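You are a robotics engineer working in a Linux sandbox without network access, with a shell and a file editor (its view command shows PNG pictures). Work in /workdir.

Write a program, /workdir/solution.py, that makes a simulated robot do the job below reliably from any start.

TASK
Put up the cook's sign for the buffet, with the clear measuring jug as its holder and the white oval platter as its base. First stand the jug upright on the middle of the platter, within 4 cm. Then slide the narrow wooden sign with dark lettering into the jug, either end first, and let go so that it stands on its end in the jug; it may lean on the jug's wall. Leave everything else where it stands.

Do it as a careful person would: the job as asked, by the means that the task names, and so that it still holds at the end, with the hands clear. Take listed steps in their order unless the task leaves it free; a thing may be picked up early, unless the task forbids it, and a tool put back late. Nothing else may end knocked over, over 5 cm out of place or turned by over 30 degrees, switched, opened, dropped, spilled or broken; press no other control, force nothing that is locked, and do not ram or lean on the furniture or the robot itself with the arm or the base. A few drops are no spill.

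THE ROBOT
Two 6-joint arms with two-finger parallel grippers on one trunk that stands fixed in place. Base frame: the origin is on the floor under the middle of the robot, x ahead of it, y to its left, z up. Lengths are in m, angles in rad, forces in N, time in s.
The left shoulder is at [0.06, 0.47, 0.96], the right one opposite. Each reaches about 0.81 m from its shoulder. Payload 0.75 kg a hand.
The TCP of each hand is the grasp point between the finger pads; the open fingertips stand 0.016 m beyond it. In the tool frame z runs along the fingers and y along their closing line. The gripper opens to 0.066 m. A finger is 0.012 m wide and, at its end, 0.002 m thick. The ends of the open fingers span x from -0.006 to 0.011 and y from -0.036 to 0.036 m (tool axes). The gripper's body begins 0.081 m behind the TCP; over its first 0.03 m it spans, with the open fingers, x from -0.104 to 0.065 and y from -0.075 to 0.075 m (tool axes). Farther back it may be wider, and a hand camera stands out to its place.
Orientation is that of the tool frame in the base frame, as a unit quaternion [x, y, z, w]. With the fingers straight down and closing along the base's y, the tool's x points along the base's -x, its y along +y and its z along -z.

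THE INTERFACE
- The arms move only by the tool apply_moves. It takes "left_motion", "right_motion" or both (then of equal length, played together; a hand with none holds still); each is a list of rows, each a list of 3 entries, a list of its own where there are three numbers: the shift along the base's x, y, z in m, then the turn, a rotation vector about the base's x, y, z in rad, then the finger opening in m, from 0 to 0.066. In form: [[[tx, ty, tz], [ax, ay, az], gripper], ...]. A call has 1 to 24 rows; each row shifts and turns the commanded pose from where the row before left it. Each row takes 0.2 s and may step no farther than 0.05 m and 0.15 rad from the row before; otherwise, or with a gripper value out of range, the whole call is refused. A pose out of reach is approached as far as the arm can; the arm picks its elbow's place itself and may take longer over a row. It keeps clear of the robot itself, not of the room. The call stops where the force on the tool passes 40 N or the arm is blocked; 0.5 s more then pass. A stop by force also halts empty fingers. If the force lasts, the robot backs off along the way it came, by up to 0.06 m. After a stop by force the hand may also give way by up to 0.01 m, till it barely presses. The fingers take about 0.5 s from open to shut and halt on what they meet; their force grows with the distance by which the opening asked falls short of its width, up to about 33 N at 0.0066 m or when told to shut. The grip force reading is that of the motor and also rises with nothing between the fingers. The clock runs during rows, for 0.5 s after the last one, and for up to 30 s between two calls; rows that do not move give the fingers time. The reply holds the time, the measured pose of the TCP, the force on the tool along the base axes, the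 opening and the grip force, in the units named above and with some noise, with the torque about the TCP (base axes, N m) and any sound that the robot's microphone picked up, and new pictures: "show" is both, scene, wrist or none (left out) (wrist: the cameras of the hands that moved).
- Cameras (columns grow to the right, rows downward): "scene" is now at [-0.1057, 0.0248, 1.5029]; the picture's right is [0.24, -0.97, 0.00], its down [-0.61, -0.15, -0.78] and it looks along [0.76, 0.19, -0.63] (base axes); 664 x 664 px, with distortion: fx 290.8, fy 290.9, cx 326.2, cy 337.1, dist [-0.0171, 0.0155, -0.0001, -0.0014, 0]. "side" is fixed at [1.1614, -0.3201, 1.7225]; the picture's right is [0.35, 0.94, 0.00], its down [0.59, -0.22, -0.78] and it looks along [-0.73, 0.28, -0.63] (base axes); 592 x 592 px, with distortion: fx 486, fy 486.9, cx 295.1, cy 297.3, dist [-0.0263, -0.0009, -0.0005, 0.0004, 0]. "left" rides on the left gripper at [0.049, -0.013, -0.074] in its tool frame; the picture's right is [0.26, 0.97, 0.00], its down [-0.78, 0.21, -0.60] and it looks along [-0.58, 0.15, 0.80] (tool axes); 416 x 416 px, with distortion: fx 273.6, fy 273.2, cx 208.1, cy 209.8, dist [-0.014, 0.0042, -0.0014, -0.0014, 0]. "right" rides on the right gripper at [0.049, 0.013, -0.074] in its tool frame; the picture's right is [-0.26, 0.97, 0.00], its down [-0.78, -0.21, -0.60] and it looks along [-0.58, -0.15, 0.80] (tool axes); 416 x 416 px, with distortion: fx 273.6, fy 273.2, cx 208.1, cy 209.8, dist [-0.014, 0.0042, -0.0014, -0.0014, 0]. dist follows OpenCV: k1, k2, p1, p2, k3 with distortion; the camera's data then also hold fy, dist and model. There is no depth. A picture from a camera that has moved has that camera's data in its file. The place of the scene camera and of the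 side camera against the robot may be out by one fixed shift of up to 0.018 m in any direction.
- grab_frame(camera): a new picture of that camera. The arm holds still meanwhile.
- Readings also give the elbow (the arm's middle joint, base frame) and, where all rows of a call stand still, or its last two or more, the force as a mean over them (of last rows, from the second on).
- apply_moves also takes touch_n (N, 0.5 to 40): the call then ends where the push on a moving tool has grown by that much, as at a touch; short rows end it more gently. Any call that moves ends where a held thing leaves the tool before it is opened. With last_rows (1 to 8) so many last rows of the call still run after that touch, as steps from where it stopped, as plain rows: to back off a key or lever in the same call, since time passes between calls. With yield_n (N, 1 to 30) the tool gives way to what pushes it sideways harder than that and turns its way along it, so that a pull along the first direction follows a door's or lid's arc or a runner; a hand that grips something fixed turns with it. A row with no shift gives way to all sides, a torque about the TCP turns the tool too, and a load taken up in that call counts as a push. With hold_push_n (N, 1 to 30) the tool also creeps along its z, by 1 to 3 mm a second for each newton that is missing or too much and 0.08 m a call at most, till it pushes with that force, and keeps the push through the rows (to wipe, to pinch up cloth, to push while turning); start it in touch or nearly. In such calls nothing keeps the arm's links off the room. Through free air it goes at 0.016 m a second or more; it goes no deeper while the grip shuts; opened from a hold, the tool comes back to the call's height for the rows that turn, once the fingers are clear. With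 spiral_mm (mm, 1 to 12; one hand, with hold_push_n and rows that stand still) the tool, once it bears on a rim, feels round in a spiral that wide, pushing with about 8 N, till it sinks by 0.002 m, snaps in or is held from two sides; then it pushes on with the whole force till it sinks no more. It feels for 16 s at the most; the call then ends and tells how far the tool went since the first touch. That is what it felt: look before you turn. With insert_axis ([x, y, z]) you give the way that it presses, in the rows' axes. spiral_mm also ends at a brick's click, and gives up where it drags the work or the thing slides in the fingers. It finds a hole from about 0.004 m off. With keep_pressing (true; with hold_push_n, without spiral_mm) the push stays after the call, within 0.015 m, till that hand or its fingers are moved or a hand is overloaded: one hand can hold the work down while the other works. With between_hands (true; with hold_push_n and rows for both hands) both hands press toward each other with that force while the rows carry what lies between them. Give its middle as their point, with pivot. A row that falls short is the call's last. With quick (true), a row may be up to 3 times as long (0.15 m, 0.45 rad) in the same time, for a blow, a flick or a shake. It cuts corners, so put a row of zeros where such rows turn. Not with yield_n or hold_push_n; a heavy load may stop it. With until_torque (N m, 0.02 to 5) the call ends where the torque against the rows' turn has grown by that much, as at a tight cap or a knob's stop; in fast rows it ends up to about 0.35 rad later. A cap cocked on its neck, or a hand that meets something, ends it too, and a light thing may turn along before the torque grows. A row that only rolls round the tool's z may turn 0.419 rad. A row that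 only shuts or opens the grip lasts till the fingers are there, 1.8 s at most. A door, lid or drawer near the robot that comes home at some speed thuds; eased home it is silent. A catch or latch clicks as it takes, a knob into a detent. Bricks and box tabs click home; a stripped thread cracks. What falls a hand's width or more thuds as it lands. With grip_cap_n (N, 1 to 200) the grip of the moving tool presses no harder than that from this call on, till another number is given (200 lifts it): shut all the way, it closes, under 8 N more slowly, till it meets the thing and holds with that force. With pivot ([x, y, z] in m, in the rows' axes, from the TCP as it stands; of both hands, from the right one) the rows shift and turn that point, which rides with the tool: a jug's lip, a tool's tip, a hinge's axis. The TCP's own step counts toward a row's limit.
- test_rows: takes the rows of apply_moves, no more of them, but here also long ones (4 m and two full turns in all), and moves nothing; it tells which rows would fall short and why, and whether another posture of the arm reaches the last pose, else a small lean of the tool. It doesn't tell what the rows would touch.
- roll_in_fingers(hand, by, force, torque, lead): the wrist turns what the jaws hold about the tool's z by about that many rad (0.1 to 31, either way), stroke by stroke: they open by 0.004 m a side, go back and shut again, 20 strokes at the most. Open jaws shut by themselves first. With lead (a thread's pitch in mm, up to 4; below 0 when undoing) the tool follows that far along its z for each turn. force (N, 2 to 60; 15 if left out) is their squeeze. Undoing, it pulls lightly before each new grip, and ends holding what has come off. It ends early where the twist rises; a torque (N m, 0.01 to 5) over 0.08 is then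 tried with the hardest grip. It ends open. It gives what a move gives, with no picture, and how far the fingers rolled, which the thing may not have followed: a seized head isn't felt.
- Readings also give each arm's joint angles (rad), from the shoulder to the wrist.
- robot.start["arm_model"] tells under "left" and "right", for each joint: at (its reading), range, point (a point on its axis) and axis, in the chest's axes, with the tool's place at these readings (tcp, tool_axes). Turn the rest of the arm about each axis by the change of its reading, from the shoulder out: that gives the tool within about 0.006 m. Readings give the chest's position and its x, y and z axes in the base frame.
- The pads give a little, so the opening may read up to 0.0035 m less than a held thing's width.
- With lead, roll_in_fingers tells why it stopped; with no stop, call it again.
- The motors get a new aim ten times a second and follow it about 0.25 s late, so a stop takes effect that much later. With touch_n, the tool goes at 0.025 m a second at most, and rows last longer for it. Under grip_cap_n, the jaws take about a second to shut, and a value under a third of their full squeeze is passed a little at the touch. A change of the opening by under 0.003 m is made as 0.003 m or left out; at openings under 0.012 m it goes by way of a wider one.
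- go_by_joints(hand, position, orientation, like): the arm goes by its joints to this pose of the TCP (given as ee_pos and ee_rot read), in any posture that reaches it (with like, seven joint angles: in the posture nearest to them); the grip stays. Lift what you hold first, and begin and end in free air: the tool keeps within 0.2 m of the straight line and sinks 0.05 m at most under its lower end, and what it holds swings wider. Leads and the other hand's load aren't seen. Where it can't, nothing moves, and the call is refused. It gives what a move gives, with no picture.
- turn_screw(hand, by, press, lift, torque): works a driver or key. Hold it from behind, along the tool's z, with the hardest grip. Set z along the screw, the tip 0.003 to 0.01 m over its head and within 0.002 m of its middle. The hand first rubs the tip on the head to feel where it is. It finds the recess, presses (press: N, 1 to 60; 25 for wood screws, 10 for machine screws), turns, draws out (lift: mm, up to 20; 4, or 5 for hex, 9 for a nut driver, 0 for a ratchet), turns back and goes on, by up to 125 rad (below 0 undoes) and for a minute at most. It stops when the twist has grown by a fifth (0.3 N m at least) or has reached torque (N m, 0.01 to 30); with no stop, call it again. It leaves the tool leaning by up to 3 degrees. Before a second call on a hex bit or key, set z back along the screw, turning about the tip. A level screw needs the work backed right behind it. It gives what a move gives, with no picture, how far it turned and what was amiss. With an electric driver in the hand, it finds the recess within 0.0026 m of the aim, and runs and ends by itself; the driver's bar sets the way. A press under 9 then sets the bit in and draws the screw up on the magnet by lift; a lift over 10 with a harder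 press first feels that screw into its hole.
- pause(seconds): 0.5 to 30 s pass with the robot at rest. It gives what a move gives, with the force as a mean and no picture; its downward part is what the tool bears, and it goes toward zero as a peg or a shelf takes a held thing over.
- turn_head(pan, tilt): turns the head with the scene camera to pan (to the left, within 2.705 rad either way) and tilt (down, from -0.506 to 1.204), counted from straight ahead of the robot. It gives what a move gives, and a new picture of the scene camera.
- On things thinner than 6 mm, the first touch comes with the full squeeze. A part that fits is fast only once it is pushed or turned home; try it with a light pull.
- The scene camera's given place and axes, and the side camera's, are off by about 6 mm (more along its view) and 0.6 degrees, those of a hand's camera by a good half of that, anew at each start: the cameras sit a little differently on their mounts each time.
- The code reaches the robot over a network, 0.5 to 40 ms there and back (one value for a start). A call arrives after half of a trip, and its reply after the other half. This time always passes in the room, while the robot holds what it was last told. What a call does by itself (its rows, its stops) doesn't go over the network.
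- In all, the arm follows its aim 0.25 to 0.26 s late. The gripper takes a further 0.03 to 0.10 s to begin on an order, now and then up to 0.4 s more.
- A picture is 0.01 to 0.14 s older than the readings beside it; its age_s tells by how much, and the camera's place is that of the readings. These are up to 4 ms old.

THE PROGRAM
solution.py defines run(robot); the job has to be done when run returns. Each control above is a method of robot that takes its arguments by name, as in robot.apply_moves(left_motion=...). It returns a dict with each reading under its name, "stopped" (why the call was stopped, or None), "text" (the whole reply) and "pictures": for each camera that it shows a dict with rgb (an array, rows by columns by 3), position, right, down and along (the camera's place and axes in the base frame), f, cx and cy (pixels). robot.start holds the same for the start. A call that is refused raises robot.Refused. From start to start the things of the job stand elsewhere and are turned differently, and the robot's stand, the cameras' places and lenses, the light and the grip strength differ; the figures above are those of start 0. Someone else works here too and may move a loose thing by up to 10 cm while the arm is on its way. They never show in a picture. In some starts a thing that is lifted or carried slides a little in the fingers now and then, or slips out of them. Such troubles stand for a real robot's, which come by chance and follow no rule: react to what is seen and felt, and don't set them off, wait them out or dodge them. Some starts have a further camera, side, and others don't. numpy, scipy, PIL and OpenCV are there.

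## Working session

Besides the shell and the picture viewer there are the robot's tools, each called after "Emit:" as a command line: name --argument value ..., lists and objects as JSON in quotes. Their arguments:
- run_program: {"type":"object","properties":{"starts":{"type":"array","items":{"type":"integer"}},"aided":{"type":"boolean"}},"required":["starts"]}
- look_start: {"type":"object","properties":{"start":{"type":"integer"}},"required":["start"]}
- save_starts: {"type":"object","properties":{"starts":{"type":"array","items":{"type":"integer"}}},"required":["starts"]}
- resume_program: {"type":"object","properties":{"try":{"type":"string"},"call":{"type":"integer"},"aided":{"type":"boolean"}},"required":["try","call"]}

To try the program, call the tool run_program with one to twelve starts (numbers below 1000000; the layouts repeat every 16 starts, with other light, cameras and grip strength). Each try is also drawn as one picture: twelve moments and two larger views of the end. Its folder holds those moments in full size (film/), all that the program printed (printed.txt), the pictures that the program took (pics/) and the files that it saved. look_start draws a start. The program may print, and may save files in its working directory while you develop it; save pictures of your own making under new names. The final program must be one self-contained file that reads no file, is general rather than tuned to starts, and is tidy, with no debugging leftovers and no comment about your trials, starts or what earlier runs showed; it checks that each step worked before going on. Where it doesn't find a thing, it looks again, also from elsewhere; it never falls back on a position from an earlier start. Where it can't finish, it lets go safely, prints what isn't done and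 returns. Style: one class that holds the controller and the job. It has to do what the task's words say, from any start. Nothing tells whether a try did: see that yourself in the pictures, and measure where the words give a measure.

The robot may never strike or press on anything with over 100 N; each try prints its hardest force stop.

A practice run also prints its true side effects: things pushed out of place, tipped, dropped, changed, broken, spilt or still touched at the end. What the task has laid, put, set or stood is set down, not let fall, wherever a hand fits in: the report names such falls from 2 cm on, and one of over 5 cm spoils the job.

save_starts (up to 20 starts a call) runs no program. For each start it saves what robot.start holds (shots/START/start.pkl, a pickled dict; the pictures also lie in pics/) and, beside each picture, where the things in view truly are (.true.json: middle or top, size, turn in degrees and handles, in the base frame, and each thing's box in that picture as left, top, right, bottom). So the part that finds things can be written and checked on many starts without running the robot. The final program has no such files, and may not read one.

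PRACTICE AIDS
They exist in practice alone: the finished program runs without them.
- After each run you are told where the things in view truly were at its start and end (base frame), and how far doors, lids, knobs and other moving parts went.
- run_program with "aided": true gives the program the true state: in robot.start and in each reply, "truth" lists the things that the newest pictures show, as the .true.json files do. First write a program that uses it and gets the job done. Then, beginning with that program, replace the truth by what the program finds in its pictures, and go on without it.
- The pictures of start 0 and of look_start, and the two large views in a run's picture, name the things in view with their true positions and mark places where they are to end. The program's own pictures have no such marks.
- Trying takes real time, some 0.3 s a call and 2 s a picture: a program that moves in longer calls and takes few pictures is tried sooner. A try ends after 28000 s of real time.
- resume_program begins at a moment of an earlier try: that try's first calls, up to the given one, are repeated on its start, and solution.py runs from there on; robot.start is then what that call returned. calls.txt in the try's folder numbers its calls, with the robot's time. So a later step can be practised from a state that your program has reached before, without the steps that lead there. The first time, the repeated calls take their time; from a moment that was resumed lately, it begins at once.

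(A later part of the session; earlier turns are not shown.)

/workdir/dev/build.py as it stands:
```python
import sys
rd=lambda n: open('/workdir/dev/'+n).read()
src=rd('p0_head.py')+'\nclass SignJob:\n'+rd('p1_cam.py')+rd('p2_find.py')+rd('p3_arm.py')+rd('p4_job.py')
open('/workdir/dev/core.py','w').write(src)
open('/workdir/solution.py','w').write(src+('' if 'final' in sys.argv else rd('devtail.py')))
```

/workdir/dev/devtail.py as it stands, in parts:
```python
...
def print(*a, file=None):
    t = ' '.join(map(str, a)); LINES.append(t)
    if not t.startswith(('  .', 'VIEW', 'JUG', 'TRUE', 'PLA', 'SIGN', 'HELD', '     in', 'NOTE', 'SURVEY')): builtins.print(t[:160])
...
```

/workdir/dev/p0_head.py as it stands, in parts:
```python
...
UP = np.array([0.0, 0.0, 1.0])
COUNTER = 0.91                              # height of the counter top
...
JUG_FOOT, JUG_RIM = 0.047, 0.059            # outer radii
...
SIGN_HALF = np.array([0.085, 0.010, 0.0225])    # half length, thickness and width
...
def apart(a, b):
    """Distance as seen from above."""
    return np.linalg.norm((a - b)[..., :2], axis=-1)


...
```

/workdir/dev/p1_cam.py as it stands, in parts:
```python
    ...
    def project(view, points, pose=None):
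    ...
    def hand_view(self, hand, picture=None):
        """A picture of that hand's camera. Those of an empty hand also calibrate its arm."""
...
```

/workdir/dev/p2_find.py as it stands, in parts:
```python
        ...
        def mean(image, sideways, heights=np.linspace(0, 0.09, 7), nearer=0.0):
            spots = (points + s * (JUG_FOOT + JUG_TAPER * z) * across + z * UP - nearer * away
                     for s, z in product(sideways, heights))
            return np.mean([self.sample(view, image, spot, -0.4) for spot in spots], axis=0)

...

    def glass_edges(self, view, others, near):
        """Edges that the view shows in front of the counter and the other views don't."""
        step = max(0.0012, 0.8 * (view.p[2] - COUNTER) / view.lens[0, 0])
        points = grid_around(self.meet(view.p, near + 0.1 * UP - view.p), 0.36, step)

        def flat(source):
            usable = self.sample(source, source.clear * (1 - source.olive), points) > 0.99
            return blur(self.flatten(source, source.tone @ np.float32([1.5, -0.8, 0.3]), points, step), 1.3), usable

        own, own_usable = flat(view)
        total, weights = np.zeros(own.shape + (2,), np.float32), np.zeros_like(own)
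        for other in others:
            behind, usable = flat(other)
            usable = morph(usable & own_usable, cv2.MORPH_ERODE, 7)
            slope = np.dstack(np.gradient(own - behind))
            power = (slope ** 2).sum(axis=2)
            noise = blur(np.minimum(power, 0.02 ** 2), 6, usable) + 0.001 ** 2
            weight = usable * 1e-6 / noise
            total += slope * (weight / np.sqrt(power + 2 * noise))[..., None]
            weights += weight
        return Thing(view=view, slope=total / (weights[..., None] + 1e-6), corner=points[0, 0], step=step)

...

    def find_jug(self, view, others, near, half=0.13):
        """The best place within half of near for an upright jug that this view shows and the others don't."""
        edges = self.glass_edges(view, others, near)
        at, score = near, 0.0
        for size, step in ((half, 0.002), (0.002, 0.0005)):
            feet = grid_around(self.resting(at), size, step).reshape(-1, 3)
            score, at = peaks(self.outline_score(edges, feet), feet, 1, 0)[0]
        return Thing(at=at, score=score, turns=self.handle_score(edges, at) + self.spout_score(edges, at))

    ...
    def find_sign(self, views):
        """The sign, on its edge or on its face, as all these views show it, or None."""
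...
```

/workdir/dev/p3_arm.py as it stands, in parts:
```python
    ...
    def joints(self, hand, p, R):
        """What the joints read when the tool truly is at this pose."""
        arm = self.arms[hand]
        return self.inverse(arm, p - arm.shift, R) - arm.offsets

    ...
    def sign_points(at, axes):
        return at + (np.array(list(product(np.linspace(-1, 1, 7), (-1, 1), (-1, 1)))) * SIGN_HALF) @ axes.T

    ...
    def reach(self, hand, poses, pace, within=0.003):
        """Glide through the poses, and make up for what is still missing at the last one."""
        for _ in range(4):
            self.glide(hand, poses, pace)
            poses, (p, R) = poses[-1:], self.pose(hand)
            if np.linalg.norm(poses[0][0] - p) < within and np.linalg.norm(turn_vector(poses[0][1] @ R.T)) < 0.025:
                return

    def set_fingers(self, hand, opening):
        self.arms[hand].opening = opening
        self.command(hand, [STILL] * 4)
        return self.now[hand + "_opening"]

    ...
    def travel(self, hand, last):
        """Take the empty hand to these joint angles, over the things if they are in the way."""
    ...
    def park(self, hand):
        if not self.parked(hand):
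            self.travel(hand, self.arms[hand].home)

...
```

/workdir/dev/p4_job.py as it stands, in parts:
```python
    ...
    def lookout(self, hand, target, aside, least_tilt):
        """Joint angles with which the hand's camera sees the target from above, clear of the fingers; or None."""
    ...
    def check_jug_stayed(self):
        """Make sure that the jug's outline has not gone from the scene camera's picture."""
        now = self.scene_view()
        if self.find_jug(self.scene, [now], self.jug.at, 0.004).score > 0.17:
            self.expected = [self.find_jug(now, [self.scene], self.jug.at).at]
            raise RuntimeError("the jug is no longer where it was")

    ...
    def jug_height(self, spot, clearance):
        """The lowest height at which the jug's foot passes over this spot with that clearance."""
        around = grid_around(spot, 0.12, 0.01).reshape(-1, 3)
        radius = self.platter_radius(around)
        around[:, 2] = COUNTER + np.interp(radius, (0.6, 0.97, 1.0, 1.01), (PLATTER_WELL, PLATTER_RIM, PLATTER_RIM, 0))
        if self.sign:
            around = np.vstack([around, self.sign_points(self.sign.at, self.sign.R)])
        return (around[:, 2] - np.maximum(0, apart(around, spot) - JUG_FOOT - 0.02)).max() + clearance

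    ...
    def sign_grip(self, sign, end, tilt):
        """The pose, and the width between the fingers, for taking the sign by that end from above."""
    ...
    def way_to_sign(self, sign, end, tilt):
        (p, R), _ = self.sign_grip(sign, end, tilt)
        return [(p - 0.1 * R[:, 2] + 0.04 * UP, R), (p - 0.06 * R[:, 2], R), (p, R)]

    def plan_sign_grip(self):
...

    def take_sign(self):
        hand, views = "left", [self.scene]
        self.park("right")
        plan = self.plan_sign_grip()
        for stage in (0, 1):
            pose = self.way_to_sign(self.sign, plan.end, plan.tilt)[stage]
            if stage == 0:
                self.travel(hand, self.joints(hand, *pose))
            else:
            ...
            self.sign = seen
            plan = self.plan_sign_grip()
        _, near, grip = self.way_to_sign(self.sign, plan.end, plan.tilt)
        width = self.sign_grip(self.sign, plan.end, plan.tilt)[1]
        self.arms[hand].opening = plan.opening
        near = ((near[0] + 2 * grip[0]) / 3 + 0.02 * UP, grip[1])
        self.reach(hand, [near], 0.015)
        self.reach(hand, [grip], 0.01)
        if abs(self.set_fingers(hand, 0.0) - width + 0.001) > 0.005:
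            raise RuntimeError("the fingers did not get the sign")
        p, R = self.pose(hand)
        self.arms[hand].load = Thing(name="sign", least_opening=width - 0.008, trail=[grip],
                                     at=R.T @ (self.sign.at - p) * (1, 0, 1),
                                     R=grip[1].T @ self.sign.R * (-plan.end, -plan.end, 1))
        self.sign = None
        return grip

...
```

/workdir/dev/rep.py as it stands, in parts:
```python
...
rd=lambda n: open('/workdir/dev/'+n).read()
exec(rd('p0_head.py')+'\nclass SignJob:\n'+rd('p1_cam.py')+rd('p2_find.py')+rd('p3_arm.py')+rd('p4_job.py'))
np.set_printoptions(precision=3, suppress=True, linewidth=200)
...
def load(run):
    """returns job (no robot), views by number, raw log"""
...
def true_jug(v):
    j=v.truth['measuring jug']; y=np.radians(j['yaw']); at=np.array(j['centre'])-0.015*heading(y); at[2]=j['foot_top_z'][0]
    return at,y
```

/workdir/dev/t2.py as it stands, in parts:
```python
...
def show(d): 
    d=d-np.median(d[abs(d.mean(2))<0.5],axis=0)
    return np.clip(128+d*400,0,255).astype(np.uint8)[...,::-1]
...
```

```bash
cd /workdir/runs; for r in 010_start0 010_start3 010_start7 010_start10; do echo $r; grep -A1 "stayed" $r/full.txt | grep JUG | cut -c1-100; done; grep -E "SURVEY|standing|NOTE look" 010_start3/full.txt 010_start7/full.txt 010_start10/full.txt -h | cut -c1-200| head -40
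cd ../dev; cat > t22.py <<'E'
from rep import *
job,views,log=load(sys.argv[1]); T=[]
F=[e[2] for e in log if e[0]=='find_jug' and len(e[2]['others'])==1 and views[e[2]['view']].cam=='scene' and e[2]['view']<e[2]['others'][0]]
for f in F[:3]:
    a,b=views[f['view']],views[f['others'][0]]; c=job.project(a,f['near']+.07*UP).astype(int); sl=np.s_[c[1]-70:c[1]+70,c[0]-70:c[0]+70]
    d=np.clip(128+(a.rgb-b.rgb)*4,0,255)
    T.append(cv2.resize(np.hstack([a.rgb[sl],b.rgb[sl],d[sl]]).astype(np.uint8),None,fx=2.5,fy=2.5)[...,::-1])
cv2.imwrite('/tmp/a.png',np.vstack(T))
E
rm -f /tmp/a.png; python3 t22.py 010_start0
```

```text
010_start0
JUG view 1 at=[ 0.524 -0.002  0.91 ] score=0.21 handle=0.51@198 err=[-4.6  1.4] yawerr=-65 tilt=0
JUG view 18 at=[ 0.521 -0.002  0.91 ] score=0.26 handle=0.60@258 err=[-7.6  1.4] yawerr=-5 tilt=0
JUG view 35 at=[ 0.521 -0.002  0.91 ] score=0.27 handle=0.82@264 err=[-7.9  1.4] yawerr=1 tilt=0
JUG view 56 at=[ 0.523 -0.002  0.91 ] score=0.21 handle=0.51@273 err=[-6.2  0.9] yawerr=10 tilt=0
JUG view 75 at=[ 0.52  -0.001  0.91 ] score=0.21 handle=0.44@24 err=[-8.4  1.9] yawerr=121 tilt=0
JUG view 92 at=[ 0.523 -0.002  0.91 ] score=0.22 handle=0.77@0 err=[-5.9  1.1] yawerr=97 tilt=0
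JUG view 113 at=[ 0.523 -0.002  0.91 ] score=0.19 handle=0.70@357 err=[-5.4  1.4] yawerr=94 tilt=0
JUG view 130 at=[ 0.523 -0.001  0.91 ] score=0.19 handle=0.56@210 err=[-5.7  1.8] yawerr=-53 tilt=0
JUG view 149 at=[ 0.523 -0.002  0.91 ] score=0.17 handle=0.68@357 err=[-5.4  0.8] yawerr=94 tilt=0
JUG view 166 at=[0.521 0.    0.91 ] score=0.25 handle=0.63@201 err=[-8.1  3.4] yawerr=-62 tilt=0
010_start3
JUG view 1 at=[ 0.481 -0.152  0.91 ] score=0.55 handle=1.46@228 err=[-33.1  47.8] yawerr=-2 tilt=0
JUG view 18 at=[ 0.515 -0.206  0.91 ] score=0.17 handle=0.51@63 err=[ 1.1 -6.2] yawerr=-167 tilt=0
JUG view 35 at=[ 0.512 -0.204  0.91 ] score=0.22 handle=0.48@192 err=[-1.6 -4.1] yawerr=-38 tilt=0
JUG view 56 at=[ 0.514 -0.207  0.91 ] score=0.14 handle=0.69@339 err=[ 0.6 -7.2] yawerr=109 tilt=0
JUG view 88 at=[ 0.445 -0.029  0.91 ] score=0.19 handle=0.62@357 err=[-5.9 -2.4] yawerr=108 tilt=0
JUG view 108 at=[ 0.444 -0.029  0.91 ] score=0.18 handle=0.98@354 err=[-6.1 -2.4] yawerr=105 tilt=0
JUG view 125 at=[ 0.444 -0.029  0.91 ] score=0.12 handle=0.83@354 err=[-6.4 -2.2] yawerr=105 tilt=0
JUG view 149 at=[0.481 0.322 0.91 ] score=0.11 handle=1.11@24 err=[-4.9 -5.2] yawerr=98 tilt=0
JUG view 176 at=[0.667 0.288 0.916] score=0.05 handle=0.36@231 err=[ 2.  -2.7] yawerr=-59 tilt=0
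010_start7
JUG view 1 at=[ 0.56  -0.002  0.91 ] score=0.17 handle=0.55@210 err=[-2.6  5.8] yawerr=168 tilt=0
JUG view 18 at=[ 0.563 -0.005  0.91 ] score=0.12 handle=0.61@48 err=[0.6 3.4] yawerr=6 tilt=0
JUG view 56 at=[0.41  0.048 0.91 ] score=0.17 handle=0.38@0 err=[-3.2  6.2] yawerr=-86 tilt=0
JUG view 85 at=[0.617 0.313 0.916] score=0.06 handle=0.56@171 err=[-3.8  0.8] yawerr=61 tilt=0
010_start10
JUG view 1 at=[ 0.432 -0.219  0.91 ] score=0.09 handle=0.53@342 err=[ 2.5 -5.4] yawerr=103 tilt=0
JUG view 26 at=[ 0.388 -0.008  0.91 ] score=0.16 handle=0.61@357 err=[-8.6  2.1] yawerr=93 tilt=0
SURVEY right [ 0.48  -0.156] [4, 6] [ 0.481 -0.152] yaw=228 err=[ 1.2 -4.1] -1
SIGN standing [1, 4, 6] None None
NOTE look offset=0.495 stands=False t=7.6
SURVEY right [ 0.517 -0.204] [21, 23] [ 0.514 -0.204] yaw=231 err=[ 0.1 -4.2] 1
SIGN standing [18, 21, 23] None None
NOTE look offset=0.531 stands=False t=31.1
SURVEY right [ 0.436 -0.156] [38, 40, 42, 44] [ 0.516 -0.204] yaw=231 err=[ 1.9 -4.1] 1
SIGN standing [35, 38, 40, 42, 44] None None
NOTE look offset=0.530 stands=False t=60.8
SURVEY right [ 0.439 -0.161] [59, 61, 63, 65, 70] [ 0.514 -0.204] yaw=231 err=[ 0.6 -4.2] 1
SIGN standing [56, 59, 61, 63, 65, 70] None None
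NOTE look offset=0.531 stands=False t=101.2
SURVEY left [ 0.45 -0.04] [91, 93, 95] [ 0.451 -0.03 ] yaw=249 err=[ 0.1 -3.4] 0
SIGN standing [88, 91, 93, 95] None None
NOTE look offset=0.404 stands=False t=138.6
SURVEY right [ 0.424 -0.137] [111, 113] [ 0.45  -0.029] yaw=249 err=[-0.1 -2.4] 0
SIGN standing [108, 111, 113] None None
NOTE look offset=0.405 stands=False t=162.5
SURVEY left [ 0.443 -0.041] [128, 130] [ 0.45 -0.03] yaw=249 err=[-0.4 -3.2] 0
SIGN standing [125, 128, 130] None None
NOTE look offset=0.404 stands=False t=186.2
SURVEY left [0.48 0.33] [152, 154] [0.482 0.324] yaw=285 err=[-3.9 -3.7] -1
SIGN standing [149, 152, 154] None None
NOTE look offset=0.198 stands=False t=225.5
SURVEY left [0.66  0.295] [179, 181] [0.661 0.289] yaw=291 err=[-4.  -2.2] 1
SIGN standing [176, 179, 181] None None
NOTE look offset=0.016 stands=False t=263.4
SURVEY left [0.661 0.289] [209, 211] [0.661 0.29 ] yaw=291 err=[-4.  -1.5] 2
SIGN standing [206, 209, 211] at=[0.663 0.29  1.008] d=[ 0.026  0.01  -1.   ] up=[-1.    -0.011 -0.025] ov=[0.65 0.92 0.9 ] err=[-3.4 -0.2  3.4] yaw=-66.0 tilt=90
NOTE look offset=0.016 stands=True t=309.4
SURVEY left [0.56  0.004] [4, 6] [ 0.566 -0.004] yaw=45 err=[3.4 3.8] 3
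SIGN standing [1, 4, 6] None None
NOTE look offset=0.330 stands=False t=7.5
SURVEY left [0.46  0.038] [21, 23, 25, 27, 32, 37] [ 0.563 -0.003] yaw=45 err=[0.1 5.4] 3
SIGN standing [18, 21, 23, 25, 27, 32, 37] None None
NOTE look offset=0.333 stands=False t=53.7
SURVEY left [0.41 0.02] [59, 61] [0.411 0.047] yaw=90 err=[-1.7  4.7] 4
SIGN standing [56, 59, 61] None None
NOTE look offset=0.341 stands=False t=90.7
SURVEY left [0.608 0.322] [88, 90] [0.616 0.318] yaw=108 err=[-5.3  5.8] -2
```

View /tmp/a.png

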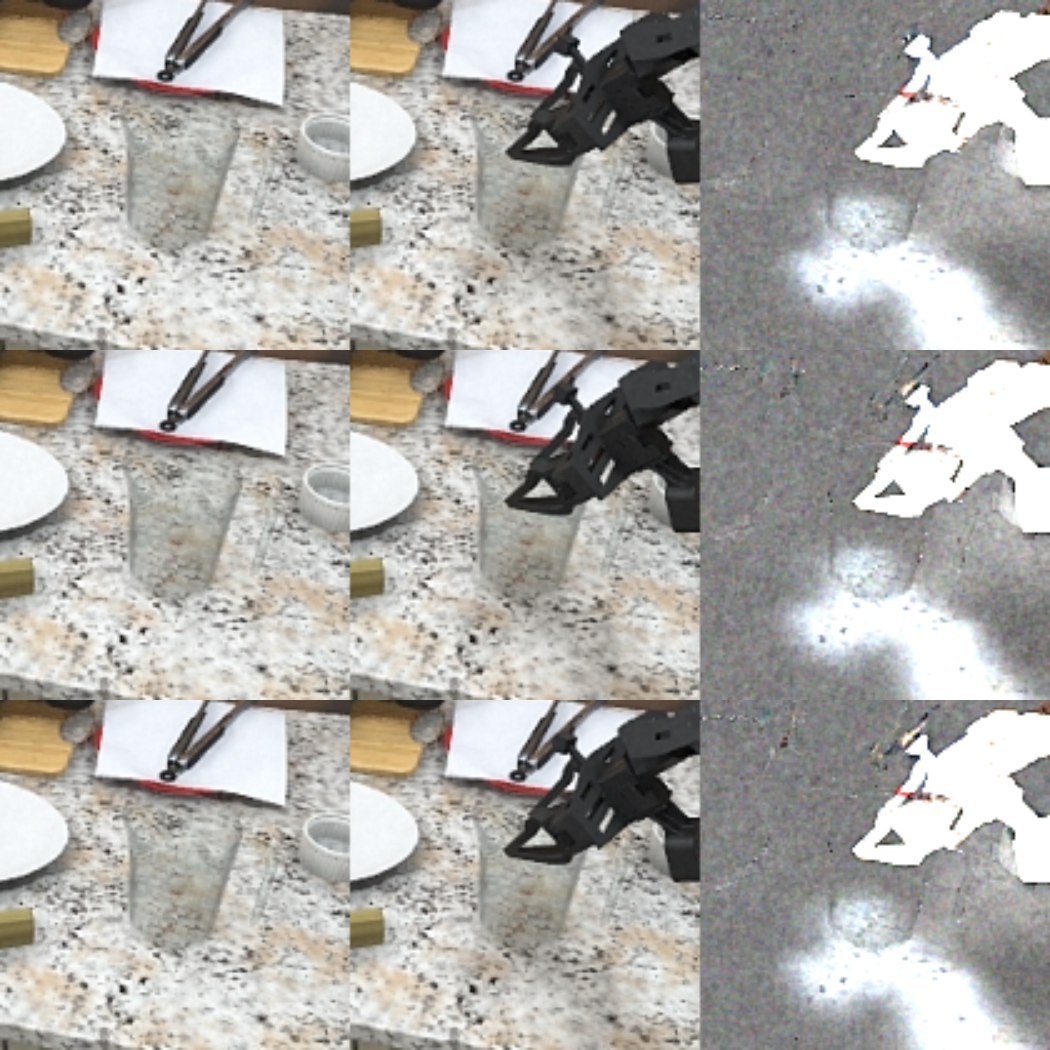

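```bash
cd /workdir/dev; python3 - <<'E'
def sub(path, old, new, count=1):
    s=open(path).read(); assert old in s, (path, old[:60]); open(path,'w').write(s.replace(old,new,count))
sub('p2_find.py','def glass_edges(self, view, others, near):','def glass_edges(self, view, others, near, faint):')
sub('p2_find.py','''total += slope * (weight / np.sqrt(power + 2 * noise))[..., None]''','''total += slope * (weight / np.sqrt(power + 2 * noise + faint ** 2))[..., None]''')
sub('p2_find.py','def find_jug(self, view, others, near, half=0.13):','def find_jug(self, view, others, near, half=0.13, faint=0.0):')
sub('p2_find.py','edges = self.glass_edges(view, others, near)','edges = self.glass_edges(view, others, near, faint)')
E
cat > t23.py <<'E'
from rep import *
import copy
for run in sys.argv[1:]:
    job,views,log=load(run.rstrip('/').split('/')[-1])
    F=[e[2] for e in log if e[0]=='find_jug' and len(e[2]['others'])==1 and views[e[2]['view']].cam=='scene' and e[2]['view']<e[2]['others'][0]]
    scenes=[v for v in views.values() if v.cam=='scene']
    for f in F[:9]:
        job.platter=f['platter']; a,b=views[f['view']],views[f['others'][0]]; at=f['near']
        moved=apart(true_jug(a)[0],true_jug(b)[0])
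        s=[job.find_jug(a,[b],at,.004,x).score for x in (0,.01,.02,.04)]
        far=[v for v in scenes if apart(true_jug(v)[0],at)>.08 and v.clear.mean()>=a.clear.mean()-.01]
        t=[]
        if far:
            c=copy.copy(far[0]); c.clear=c.clear*b.clear; t=[job.find_jug(a,[c],at,.004,x).score for x in (0,.01,.02,.04)]
        print(run[-10:],a.n,b.n,f'moved {moved:.3f}',np.round(s,2),'if gone',np.round(t,2))
E
python3 t23.py ../runs/010_*
```

```text
010_start0 1 13 moved 0.000 [0.21 0.16 0.13 0.1 ] if gone []
010_start0 18 30 moved 0.000 [0.26 0.21 0.17 0.12] if gone []
010_start0 35 51 moved 0.000 [0.27 0.2  0.15 0.11] if gone []
010_start0 56 70 moved 0.000 [0.21 0.18 0.14 0.1 ] if gone []
010_start0 75 87 moved 0.000 [0.2  0.16 0.13 0.09] if gone []
010_start0 92 108 moved 0.000 [0.22 0.17 0.13 0.08] if gone []
010_start0 113 125 moved 0.000 [0.19 0.14 0.11 0.07] if gone []
010_start0 130 144 moved 0.000 [0.19 0.14 0.11 0.07] if gone []
010_start0 149 161 moved 0.000 [0.18 0.15 0.12 0.08] if gone []
10_start10 1 13 moved 0.000 [0.1  0.07 0.04 0.02] if gone [0.52 0.48 0.43 0.34]
10_start10 26 40 moved 0.000 [0.17 0.12 0.08 0.04] if gone [0.53 0.5  0.44 0.34]
010_start3 1 13 moved 0.062 [0.55 0.52 0.48 0.4 ] if gone [0.55 0.51 0.46 0.36]
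010_start3 18 30 moved 0.000 [0.2  0.18 0.15 0.13] if gone [0.62 0.58 0.51 0.4 ]
010_start3 35 51 moved 0.000 [0.23 0.18 0.15 0.12] if gone [0.58 0.54 0.47 0.37]
010_start3 56 74 moved 0.000 [0.18 0.13 0.1  0.08] if gone [0.61 0.57 0.5  0.39]
010_start3 88 103 moved 0.000 [0.19 0.15 0.12 0.1 ] if gone [0.7  0.65 0.58 0.45]
010_start3 108 120 moved 0.000 [0.2  0.14 0.1  0.07] if gone [0.7  0.65 0.57 0.45]
010_start3 125 137 moved 0.000 [0.13 0.1  0.08 0.06] if gone [0.69 0.65 0.57 0.45]
010_start3 149 161 moved 0.000 [0.11 0.13 0.12 0.1 ] if gone [0.44 0.42 0.37 0.29]
010_start3 176 198 moved 0.000 [0.04 0.02 0.01 0.01] if gone [0.41 0.39 0.34 0.24]
010_start7 1 13 moved 0.000 [0.17 0.14 0.11 0.08] if gone [0.5  0.48 0.44 0.36]
010_start7 18 44 moved 0.000 [0.12 0.09 0.06 0.04] if gone [0.45 0.44 0.41 0.33]
010_start7 56 69 moved 0.000 [0.17 0.12 0.08 0.04] if gone [0.51 0.49 0.44 0.34]
010_start7 85 106 moved 0.000 [0.06 0.04 0.02 0.01] if gone [0.58 0.55 0.48 0.36]
```

```bash
cd /workdir/runs; grep -vE "^  \. miss|^VIEW|^JUG" 010_start10/full.txt | sed -n '38,110p' | cut -c1-260
```

```text
TRUE before fingers 24 0.0659 0.0451  jug [0.395, -0.025, 0.982] yaw=-96.0 tilt=0 z=0.91 sign [0.475, 0.119, 0.932] yaw=84.0 tilt=0 z=0.91
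  . 25 apply right t=40.1 p=[0.2969,-0.4708,1.1597] F=[12.4,1.1,10.4] o=0.0659 q=[-0.0,-0.35,0.0,1.59,-0.0,1.9,-0.0]  
TRUE fingers 0.066->0.0659 25 0.0659 0.0659  jug [0.395, -0.025, 0.982] yaw=-96.0 tilt=0 z=0.91 sign [0.475, 0.119, 0.932] yaw=84.0 tilt=0 z=0.91
PLATTER [26] at=[0.64  0.208 0.916] yaw=90 score=0.73 err=[1. 0.]
SIGN [26] at=[0.487 0.134 0.92 ] d=[ 0.155  0.988 -0.007] up=[-0.007  1.     0.003] ov=[0.86] err=[ 12.4  14.6 -12.3] yaw=84.0 tilt=0
  . 27 go_by left t=43.2 p=[0.4014,0.2919,1.173] F=[-12.1,7.3,-12.4] o=0.0659 q=[0.54,-0.04,0.0,1.27,-0.1,1.63,-1.4]  
  . 28 go_by left t=45.0 p=[0.3447,0.0332,1.1794] F=[-10.1,19.2,-14.2] o=0.0659 q=[1.07,0.25,0.0,0.96,-0.21,1.35,-2.8]  
  . 30 go_by left t=46.6 p=[0.3236,0.0232,1.1758] F=[-1.6,9.0,-4.4] o=0.0659 q=[1.23,0.28,0.0,0.96,-0.54,1.41,-2.3]  
SURVEY left [ 0.39 -0.02] [29, 31] [ 0.392 -0.008] yaw=264 err=[-4.6  1.6] 0
PLATTER [26, 29, 31] at=[0.636 0.208 0.916] yaw=90 score=0.75 err=[-3.  0.]
SIGN standing [26, 29, 31] None None
SIGN [26] at=[0.487 0.134 0.92 ] d=[ 0.155  0.988 -0.007] up=[-0.007  1.     0.003] ov=[0.86] err=[ 12.4  14.6 -12.3] yaw=84.0 tilt=0
NOTE look offset=0.337 stands=False t=46.6
PLAN jug left [0.633 0.209 0.916] cost=2.27 tilt=35 aside=-0.50 side=-1 askew=12
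CHOSE left [0.633 0.209 0.916] 35
  . 32 go_by left t=50.7 p=[0.3204,0.0447,1.1905] F=[7.4,-19.6,12.8] o=0.0659 q=[1.14,0.18,0.0,1.03,-0.31,1.37,-1.1]  
  . 33 go_by left t=52.4 p=[0.312,0.0656,1.2149] F=[9.4,-17.9,15.5] o=0.0659 q=[1.05,0.07,0.0,1.1,-0.09,1.32,0.12]  
  . 34 go_by left t=54.0 p=[0.2989,0.0862,1.2437] F=[8.1,-12.9,11.8] o=0.0659 q=[0.96,-0.04,0.0,1.17,0.14,1.28,1.31]  
  . 35 go_by left t=55.6 p=[0.2824,0.1068,1.2783] F=[8.9,-12.2,14.5] o=0.0659 q=[0.87,-0.15,0.0,1.24,0.36,1.23,2.52]  
  . 36 go_by left t=56.8 p=[0.336,0.043,1.1149] F=[-3.2,3.7,0.7] o=0.0659 q=[0.87,0.2,0.0,1.24,0.36,1.24,2.52]  
  . 38 apply left t=58.7 p=[0.3423,0.003,1.0784] F=[-11.9,16.5,-9.0] o=0.0659 q=[0.92,0.32,0.0,1.18,0.34,1.16,2.56]  
  . 39 apply left t=59.5 p=[0.3425,0.0024,1.084] F=[-10.3,10.6,-9.8] o=0.0659 q=[0.91,0.33,0.0,1.16,0.34,1.18,2.55]  
NOTE stayed?
  . 41 apply left t=61.2 p=[0.3443,-0.0199,1.0307] F=[2.3,-3.5,6.8] o=0.0659 q=[0.94,0.4,0.0,1.23,0.36,1.04,2.52]  
TRUE before fingers 41 0.0659 0.0659  jug [0.395, -0.025, 0.982] yaw=-96.0 tilt=0 z=0.91 sign [0.475, 0.119, 0.932] yaw=84.0 tilt=0 z=0.91
  . 42 apply left t=62.9 p=[0.344,-0.021,1.0295] F=[4.8,-4.5,10.3] o=0.0074 q=[0.94,0.4,0.0,1.23,0.35,1.03,2.53]  
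TRUE fingers 0.000->0.0074 42 0.0074 0.0659  jug [0.393, -0.028, 0.984] yaw=-99.0 tilt=1 z=0.91 sign [0.475, 0.119, 0.932] yaw=84.0 tilt=0 z=0.91
  . 43 apply left t=64.1 p=[0.3443,-0.0195,1.0476] F=[-9.3,12.6,-10.5] o=0.0067 q=[0.94,0.4,0.0,1.16,0.33,1.1,2.56]  
  . 44 apply left t=68.6 p=[0.5953,0.18,1.0504] F=[-27.6,11.5,-13.1] o=0.0063 q=[0.39,0.62,0.0,0.79,0.34,1.27,2.57]  
TRUE carried 44 0.0063 0.0659  jug [0.641, 0.198, 1.003] yaw=-73.0 tilt=2 z=0.927 sign [0.49, 0.128, 0.92] yaw=97.0 tilt=90 z=0.91
PLATTER [45, 46] at=[0.636 0.208 0.916] yaw=90 score=0.55 err=[-3.  0.]
  . 47 apply left t=69.8 p=[0.5965,0.1792,1.0413] F=[32.5,-13.0,7.0] o=0.0063 q=[0.39,0.62,0.0,0.83,0.35,1.24,2.55]  
  . 48 apply left t=70.6 p=[0.5955,0.1798,1.0472] F=[5.0,-1.9,-7.8] o=0.0063 q=[0.39,0.61,0.0,0.83,0.35,1.24,2.55]  
TRUE before set_down 48 0.0063 0.0659  jug [0.643, 0.197, 1.002] yaw=-73.0 tilt=3 z=0.924 sign [0.49, 0.128, 0.92] yaw=97.0 tilt=90 z=0.91
  . 49 apply left t=73.1 p=[0.5938,0.1804,1.0373] F=[23.8,-9.7,11.4] o=0.0063 q=[0.39,0.56,0.0,0.94,0.36,1.14,2.51] {'hold_push_n': 3,'insert_axis': [0,0,-1]} 
TRUE before fingers 49 0.0063 0.0659  jug [0.642, 0.197, 0.993] yaw=-73.0 tilt=5 z=0.913 sign [0.49, 0.128, 0.92] yaw=97.0 tilt=90 z=0.91
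  . 50 apply left t=75.5 p=[0.594,0.1805,1.0375] F=[-4.1,1.9,-1.5] o=0.0455 q=[0.39,0.56,0.0,0.94,0.35,1.14,2.51]  
TRUE fingers 0.045->0.0455 50 0.0455 0.0659  jug [0.643, 0.195, 0.989] yaw=-78.0 tilt=0 z=0.916 sign [0.49, 0.128, 0.92] yaw=97.0 tilt=90 z=0.91
  . 51 apply left t=77.6 p=[0.5582,0.2319,1.1021] F=[23.5,-8.5,8.4] o=0.0455 q=[0.32,0.41,0.0,0.96,0.38,1.34,2.5]  
  . 52 go_by left t=79.3 p=[0.4424,0.3716,1.1485] F=[17.2,-3.9,10.1] o=0.0455 q=[0.16,0.02,0.0,1.27,0.18,1.65,1.25]  
  . 53 go_by left t=81.0 p=[0.2967,0.47,1.1596] F=[11.4,-0.1,9.7] o=0.0455 q=[0.0,-0.35,0.0,1.59,-0.0,1.9,-0.01]  
TRUE before fingers 53 0.0455 0.0659  jug [0.643, 0.195, 0.989] yaw=-78.0 tilt=0 z=0.916 sign [0.49, 0.128, 0.92] yaw=97.0 tilt=90 z=0.91
  . 54 apply left t=83.4 p=[0.2964,0.4704,1.1598] F=[-0.9,-0.3,-2.6] o=0.0659 q=[0.0,-0.35,0.0,1.59,-0.0,1.9,-0.01]  
TRUE fingers 0.066->0.0659 54 0.0659 0.0659  jug [0.643, 0.195, 0.989] yaw=-78.0 tilt=0 z=0.916 sign [0.49, 0.128, 0.92] yaw=97.0 tilt=90 z=0.91
PLATTER [55] at=[0.64  0.208 0.916] yaw=90 score=0.64 err=[1. 0.]
SIGN [55] at=[0.487 0.128 0.92 ] d=[-0.097  0.995  0.001] up=[0.001 1.    0.004] ov=[0.93] err=[-3.2  0.4  0.1] yaw=97.0 tilt=90
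  . 56 go_by left t=86.2 p=[0.45,0.3925,1.1725] F=[-13.8,4.9,-12.6] o=0.0659 q=[0.26,-0.04,0.0,1.28,-0.13,1.57,-1.39]  
  . 57 go_by left t=88.0 p=[0.5563,0.2409,1.1775] F=[-18.2,10.3,-13.0] o=0.0659 q=[0.52,0.27,0.0,0.97,-0.25,1.23,-2.77]  
  . 59 go_by left t=89.7 p=[0.5409,0.2088,1.1718] F=[-18.0,14.9,-14.9] o=0.0659 q=[0.71,0.35,0.0,0.92,-0.64,1.34,-2.24]  
SURVEY left [0.631 0.216] [58, 60] [0.633 0.211] yaw=282 err=[-7.  1.] 0
PLATTER [55, 58, 60] at=[0.632 0.208 0.916] yaw=90 score=0.79 err=[-7.  0.]
SIGN standing [55, 58, 60] None None
SIGN [55] at=[0.487 0.128 0.92 ] d=[-0.097  0.995  0.001] up=[0.001 1.    0.004] ov=[0.93] err=[-3.2  0.4  0.1] yaw=97.0 tilt=90
NOTE look offset=0.013 stands=False t=89.7
Trouble: the sign lies where the hand can't take it
TRUE before fingers 60 0.0659 0.0659  jug [0.643, 0.195, 0.989] yaw=-78.0 tilt=0 z=0.916 sign [0.49, 0.128, 0.92] yaw=97.0 tilt=90 z=0.91
  . 61 apply left t=93.3 p=[0.5408,0.2086,1.1729] F=[-13.3,12.5,-10.0] o=0.0659 q=[0.72,0.35,0.0,0.92,-0.65,1.35,-2.24]  
TRUE fingers 0.066->0.0659 61 0.0659 0.0659  jug [0.643, 0.195, 0.989] yaw=-78.0 tilt=0 z=0.916 sign [0.49, 0.128, 0.92] yaw=97.0 tilt=90 z=0.91
  . 62 apply left t=94.6 p=[0.505,0.2278,1.2217] F=[-1.0,2.3,-9.6] o=0.0659 q=[0.73,0.25,0.0,0.9,-0.64,1.46,-2.3]  
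  . 63 go_by left t=96.3 p=[0.431,0.3932,1.1882] F=[15.1,-5.8,11.5] o=0.0659 q=[0.37,-0.04,0.0,1.24,-0.32,1.68,-1.16]  
  . 64 go_by left t=97.8 p=[0.2981,0.4698,1.1602] F=[11.5,-0.8,9.4] o=0.0659 q=[0.0,-0.34,0.0,1.58,0.0,1.9,-0.0]  
PLATTER [65] at=[0.64  0.208 0.916] yaw=90 score=0.64 err=[1. 0.]
SIGN [65] at=[0.487 0.129 0.92 ] d=[-0.099  0.995  0.   ] up=[0.    1.    0.005] ov=[0.93] err=[-3.4  0.7  0. ] yaw=97.0 tilt=90
  . 66 go_by left t=100.8 p=[0.4529,0.3904,1.1729] F=[-13.8,4.7,-11.7] o=0.0659 q=[0.26,-0.02,0.0,1.26,-0.12,1.57,-1.39]  
  . 67 go_by left t=102.6 p=[0.5586,0.2351,1.1782] F=[-18.4,10.5,-13.6] o=0.0659 q=[0.52,0.3,0.0,0.93,-0.25,1.25,-2.77]  
  . 69 go_by left t=104.3 p=[0.5426,0.2059,1.1683] F=[-16.9,16.8,-14.1] o=0.0659 q=[0.71,0.36,0.0,0.91,-0.63,1.35,-2.25]  
SURVEY left [0.633 0.211] [68, 70] [0.633 0.21 ] yaw=282 err=[-6.8  0.5] 0
PLATTER [65, 68, 70] at=[0.632 0.208 0.916] yaw=90 score=0.79 err=[-7.  0.]
SIGN standing [65, 68, 70] None None
SIGN [65] at=[0.487 0.129 0.92 ] d=[-0.099  0.995  0.   ] up=[0.    1.    0.005] ov=[0.93] err=[-3.4  0.7  0. ] yaw=97.0 tilt=90
NOTE look offset=0.013 stands=False t=104.3
Trouble: the sign lies where the hand can't take it
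TRUE before fingers 70 0.0659 0.0659  jug [0.643, 0.195, 0.989] yaw=-78.0 tilt=0 z=0.916 sign [0.49, 0.128, 0.92] yaw=97.0 tilt=90 z=0.91
```

```bash
cd /workdir/dev; cat > t23.py <<'E'
from rep import *
import copy
for run in sys.argv[1:]:
    job,views,log=load(run.rstrip('/').split('/')[-1])
    F=[e[2] for e in log if e[0]=='find_jug' and len(e[2]['others'])==1 and views[e[2]['view']].cam=='scene' and e[2]['view']<e[2]['others'][0]]
    scenes=[v for v in views.values() if v.cam=='scene']
    for f in F[:9]:
        job.platter=f['platter']; a,b=views[f['view']],views[f['others'][0]]; at=f['near']
        moved=apart(true_jug(a)[0],true_jug(b)[0])
        g=job.find_jug(a,[b],at,.004,.02); n=job.find_jug(b,[a],at,.11,.02)
        print(run[-10:],a.n,b.n,f'moved {moved:.3f} gone {g.score:.2f} arrived {n.score:.2f} at {apart(n.at,at):.3f}')
E
python3 t23.py ../runs/010_*
```

```text
010_start0 1 13 moved 0.000 gone 0.13 arrived 0.13 at 0.070
010_start0 18 30 moved 0.000 gone 0.17 arrived 0.13 at 0.063
010_start0 35 51 moved 0.000 gone 0.15 arrived 0.15 at 0.071
010_start0 56 70 moved 0.000 gone 0.14 arrived 0.14 at 0.074
010_start0 75 87 moved 0.000 gone 0.13 arrived 0.16 at 0.068
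010_start0 92 108 moved 0.000 gone 0.13 arrived 0.16 at 0.081
010_start0 113 125 moved 0.000 gone 0.11 arrived 0.15 at 0.080
010_start0 130 144 moved 0.000 gone 0.11 arrived 0.16 at 0.077
010_start0 149 161 moved 0.000 gone 0.12 arrived 0.15 at 0.071
10_start10 1 13 moved 0.000 gone 0.04 arrived 0.11 at 0.066
10_start10 26 40 moved 0.000 gone 0.08 arrived 0.13 at 0.098
010_start3 1 13 moved 0.062 gone 0.48 arrived 0.39 at 0.062
010_start3 18 30 moved 0.000 gone 0.15 arrived 0.15 at 0.092
010_start3 35 51 moved 0.000 gone 0.15 arrived 0.14 at 0.089
010_start3 56 74 moved 0.000 gone 0.10 arrived 0.15 at 0.090
010_start3 88 103 moved 0.000 gone 0.12 arrived 0.15 at 0.037
010_start3 108 120 moved 0.000 gone 0.10 arrived 0.19 at 0.071
010_start3 125 137 moved 0.000 gone 0.08 arrived 0.15 at 0.042
010_start3 149 161 moved 0.000 gone 0.12 arrived 0.16 at 0.039
010_start3 176 198 moved 0.000 gone 0.01 arrived 0.07 at 0.070
010_start7 1 13 moved 0.000 gone 0.11 arrived 0.14 at 0.056
010_start7 18 44 moved 0.000 gone 0.06 arrived 0.13 at 0.015
010_start7 56 69 moved 0.000 gone 0.08 arrived 0.10 at 0.111
010_start7 85 106 moved 0.000 gone 0.02 arrived 0.10 at 0.117
```

```bash
cd /workdir/dev; cat > ed.py <<'E'
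def sub(path, old, new, count=1):
    s=open(path).read(); assert old in s, (path, old[:60]); open(path,'w').write(s.replace(old,new,count))
def between(path, a, b, new):
    s=open(path).read(); i=s.index(a); j=s.index(b,i) if b else len(s); open(path,'w').write(s[:i]+new+s[j:])
E
python3 - <<'E'
from ed import *
between('p4_job.py','        if self.find_jug(self.scene, [now]','            raise RuntimeError("the jug is no longer','''        if self.find_jug(self.scene, [now], self.jug.at, 0.004, faint=0.02).score > 0.26:
            self.expected = [self.find_jug(now, [self.scene], self.jug.at, faint=0.02).at]
''')
sub('p4_job.py','''            around = np.vstack([around, self.sign_points(self.sign.at, self.sign.R)])
        return (around[:, 2] - np.maximum(0, apart(around, spot) - JUG_FOOT - 0.02)).max() + clearance''','''            sign = self.sign_points(self.sign.at, self.sign.R)
            sign[:, 2] = np.maximum(sign[:, 2], COUNTER + 2 * SIGN_HALF[2])     # from afar, edge and face look alike
            around = np.vstack([around, sign])
        return (around[:, 2] - np.maximum(0, apart(around, spot) - JUG_FOOT - 0.02)).max() + clearance''')
between('p4_job.py','    def take_sign(self):','        if abs(self.set_fingers(hand, 0.0) - width','''    def watch_sign(self, views):
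        """Add a picture of the left hand to these views, and plan the grip by what they all show."""
        views.append(self.hand_view("left"))
        seen = self.find_sign(views)
        if seen is None or apart(seen.at, self.sign.at) > 0.03:
            raise RuntimeError("the sign is no longer where it was")
        self.sign = seen

    def take_sign(self):
        hand, views = "left", [self.scene]
        self.park("right")
        angles = self.lookout(hand, self.sign.at + 0.05 * UP, 0.25, 0.5)
        if angles is not None:
            self.travel(hand, angles)
            self.watch_sign(views)
        plan = self.plan_sign_grip()
        self.travel(hand, self.joints(hand, *self.way_to_sign(self.sign, plan.end, plan.tilt)[0]))
        self.arms[hand].opening = plan.opening
        for stage in (1, 2):
            self.reach(hand, [self.way_to_sign(self.sign, plan.end, plan.tilt)[stage]], 0.015, 0.004)
            self.watch_sign(views)
        grip, width = self.sign_grip(self.sign, plan.end, plan.tilt)
        self.reach(hand, [grip], 0.01)
''')
sub('p4_job.py','''        return [(p - 0.1 * R[:, 2] + 0.04 * UP, R), (p - 0.06 * R[:, 2], R), (p, R)]''','''        return [(p - back * R[:, 2] + up * UP, R) for back, up in ((0.1, 0.04), (0.06, 0.015), (0.02, 0.025), (0, 0))]''')
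sub('p4_job.py','''and plan the grip by what they all show."""''','''and place the sign by what they all show."""''')
E
grep -n "end" p4_job.py | head -20
```

```text
35:                views.append(view)
123:                    plans.append(Thing(cost=cost, hand=hand, goal=goal, direction=direction, side=side, tilt=tilt,
163:                relays.append(self.plan_jug_move(hand, spot))
203:            poses.append(self.pinch(spot, direction + share * (last - direction), plan.side, plan.tilt))
229:    def sign_grip(self, sign, end, tilt):
230:        """The pose, and the width between the fingers, for taking the sign by that end from above."""
231:        along = sign.R[:, 0] * -end
238:    def way_to_sign(self, sign, end, tilt):
239:        (p, R), _ = self.sign_grip(sign, end, tilt)
244:        for end, tilt in product((1, -1), np.radians([25, 35, 45])):
245:            way, width = self.way_to_sign(self.sign, end, tilt), self.sign_grip(self.sign, end, tilt)[1]
252:                    plans.append(Thing(cost=cost + tight, end=end, tilt=tilt, opening=opening))
259:        views.append(self.hand_view("left"))
273:        self.travel(hand, self.joints(hand, *self.way_to_sign(self.sign, plan.end, plan.tilt)[0]))
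276:            self.reach(hand, [self.way_to_sign(self.sign, plan.end, plan.tilt)[stage]], 0.015, 0.004)
278:        grip, width = self.sign_grip(self.sign, plan.end, plan.tilt)
285:                                     R=grip[1].T @ self.sign.R * (-plan.end, -plan.end, 1))
304:            poses.append((self.jug.at + distance * back + height * UP - R @ foot, R))
316:                plans.append(Thing(cost=cost + 0.3 * np.abs(last - first).max(), direction=direction, lean=lean, last=last))
327:        leeway = np.append(np.where(closing, 0.002, 0.02), np.where(closing, 0.3, 0.01))
```

```bash
cd /workdir/dev; python3 - <<'E'
from ed import *
sub('p4_job.py','''            raise RuntimeError("the sign is no longer where it was")
        self.sign = seen
''','''            raise RuntimeError("the sign is no longer where it was")
        if seen.R[:, 0] @ self.sign.R[:, 0] < 0:
            seen.R = seen.R * (-1, -1, 1)
        self.sign = seen
''')
E
python3 build.py
```

```text
(no output)
```

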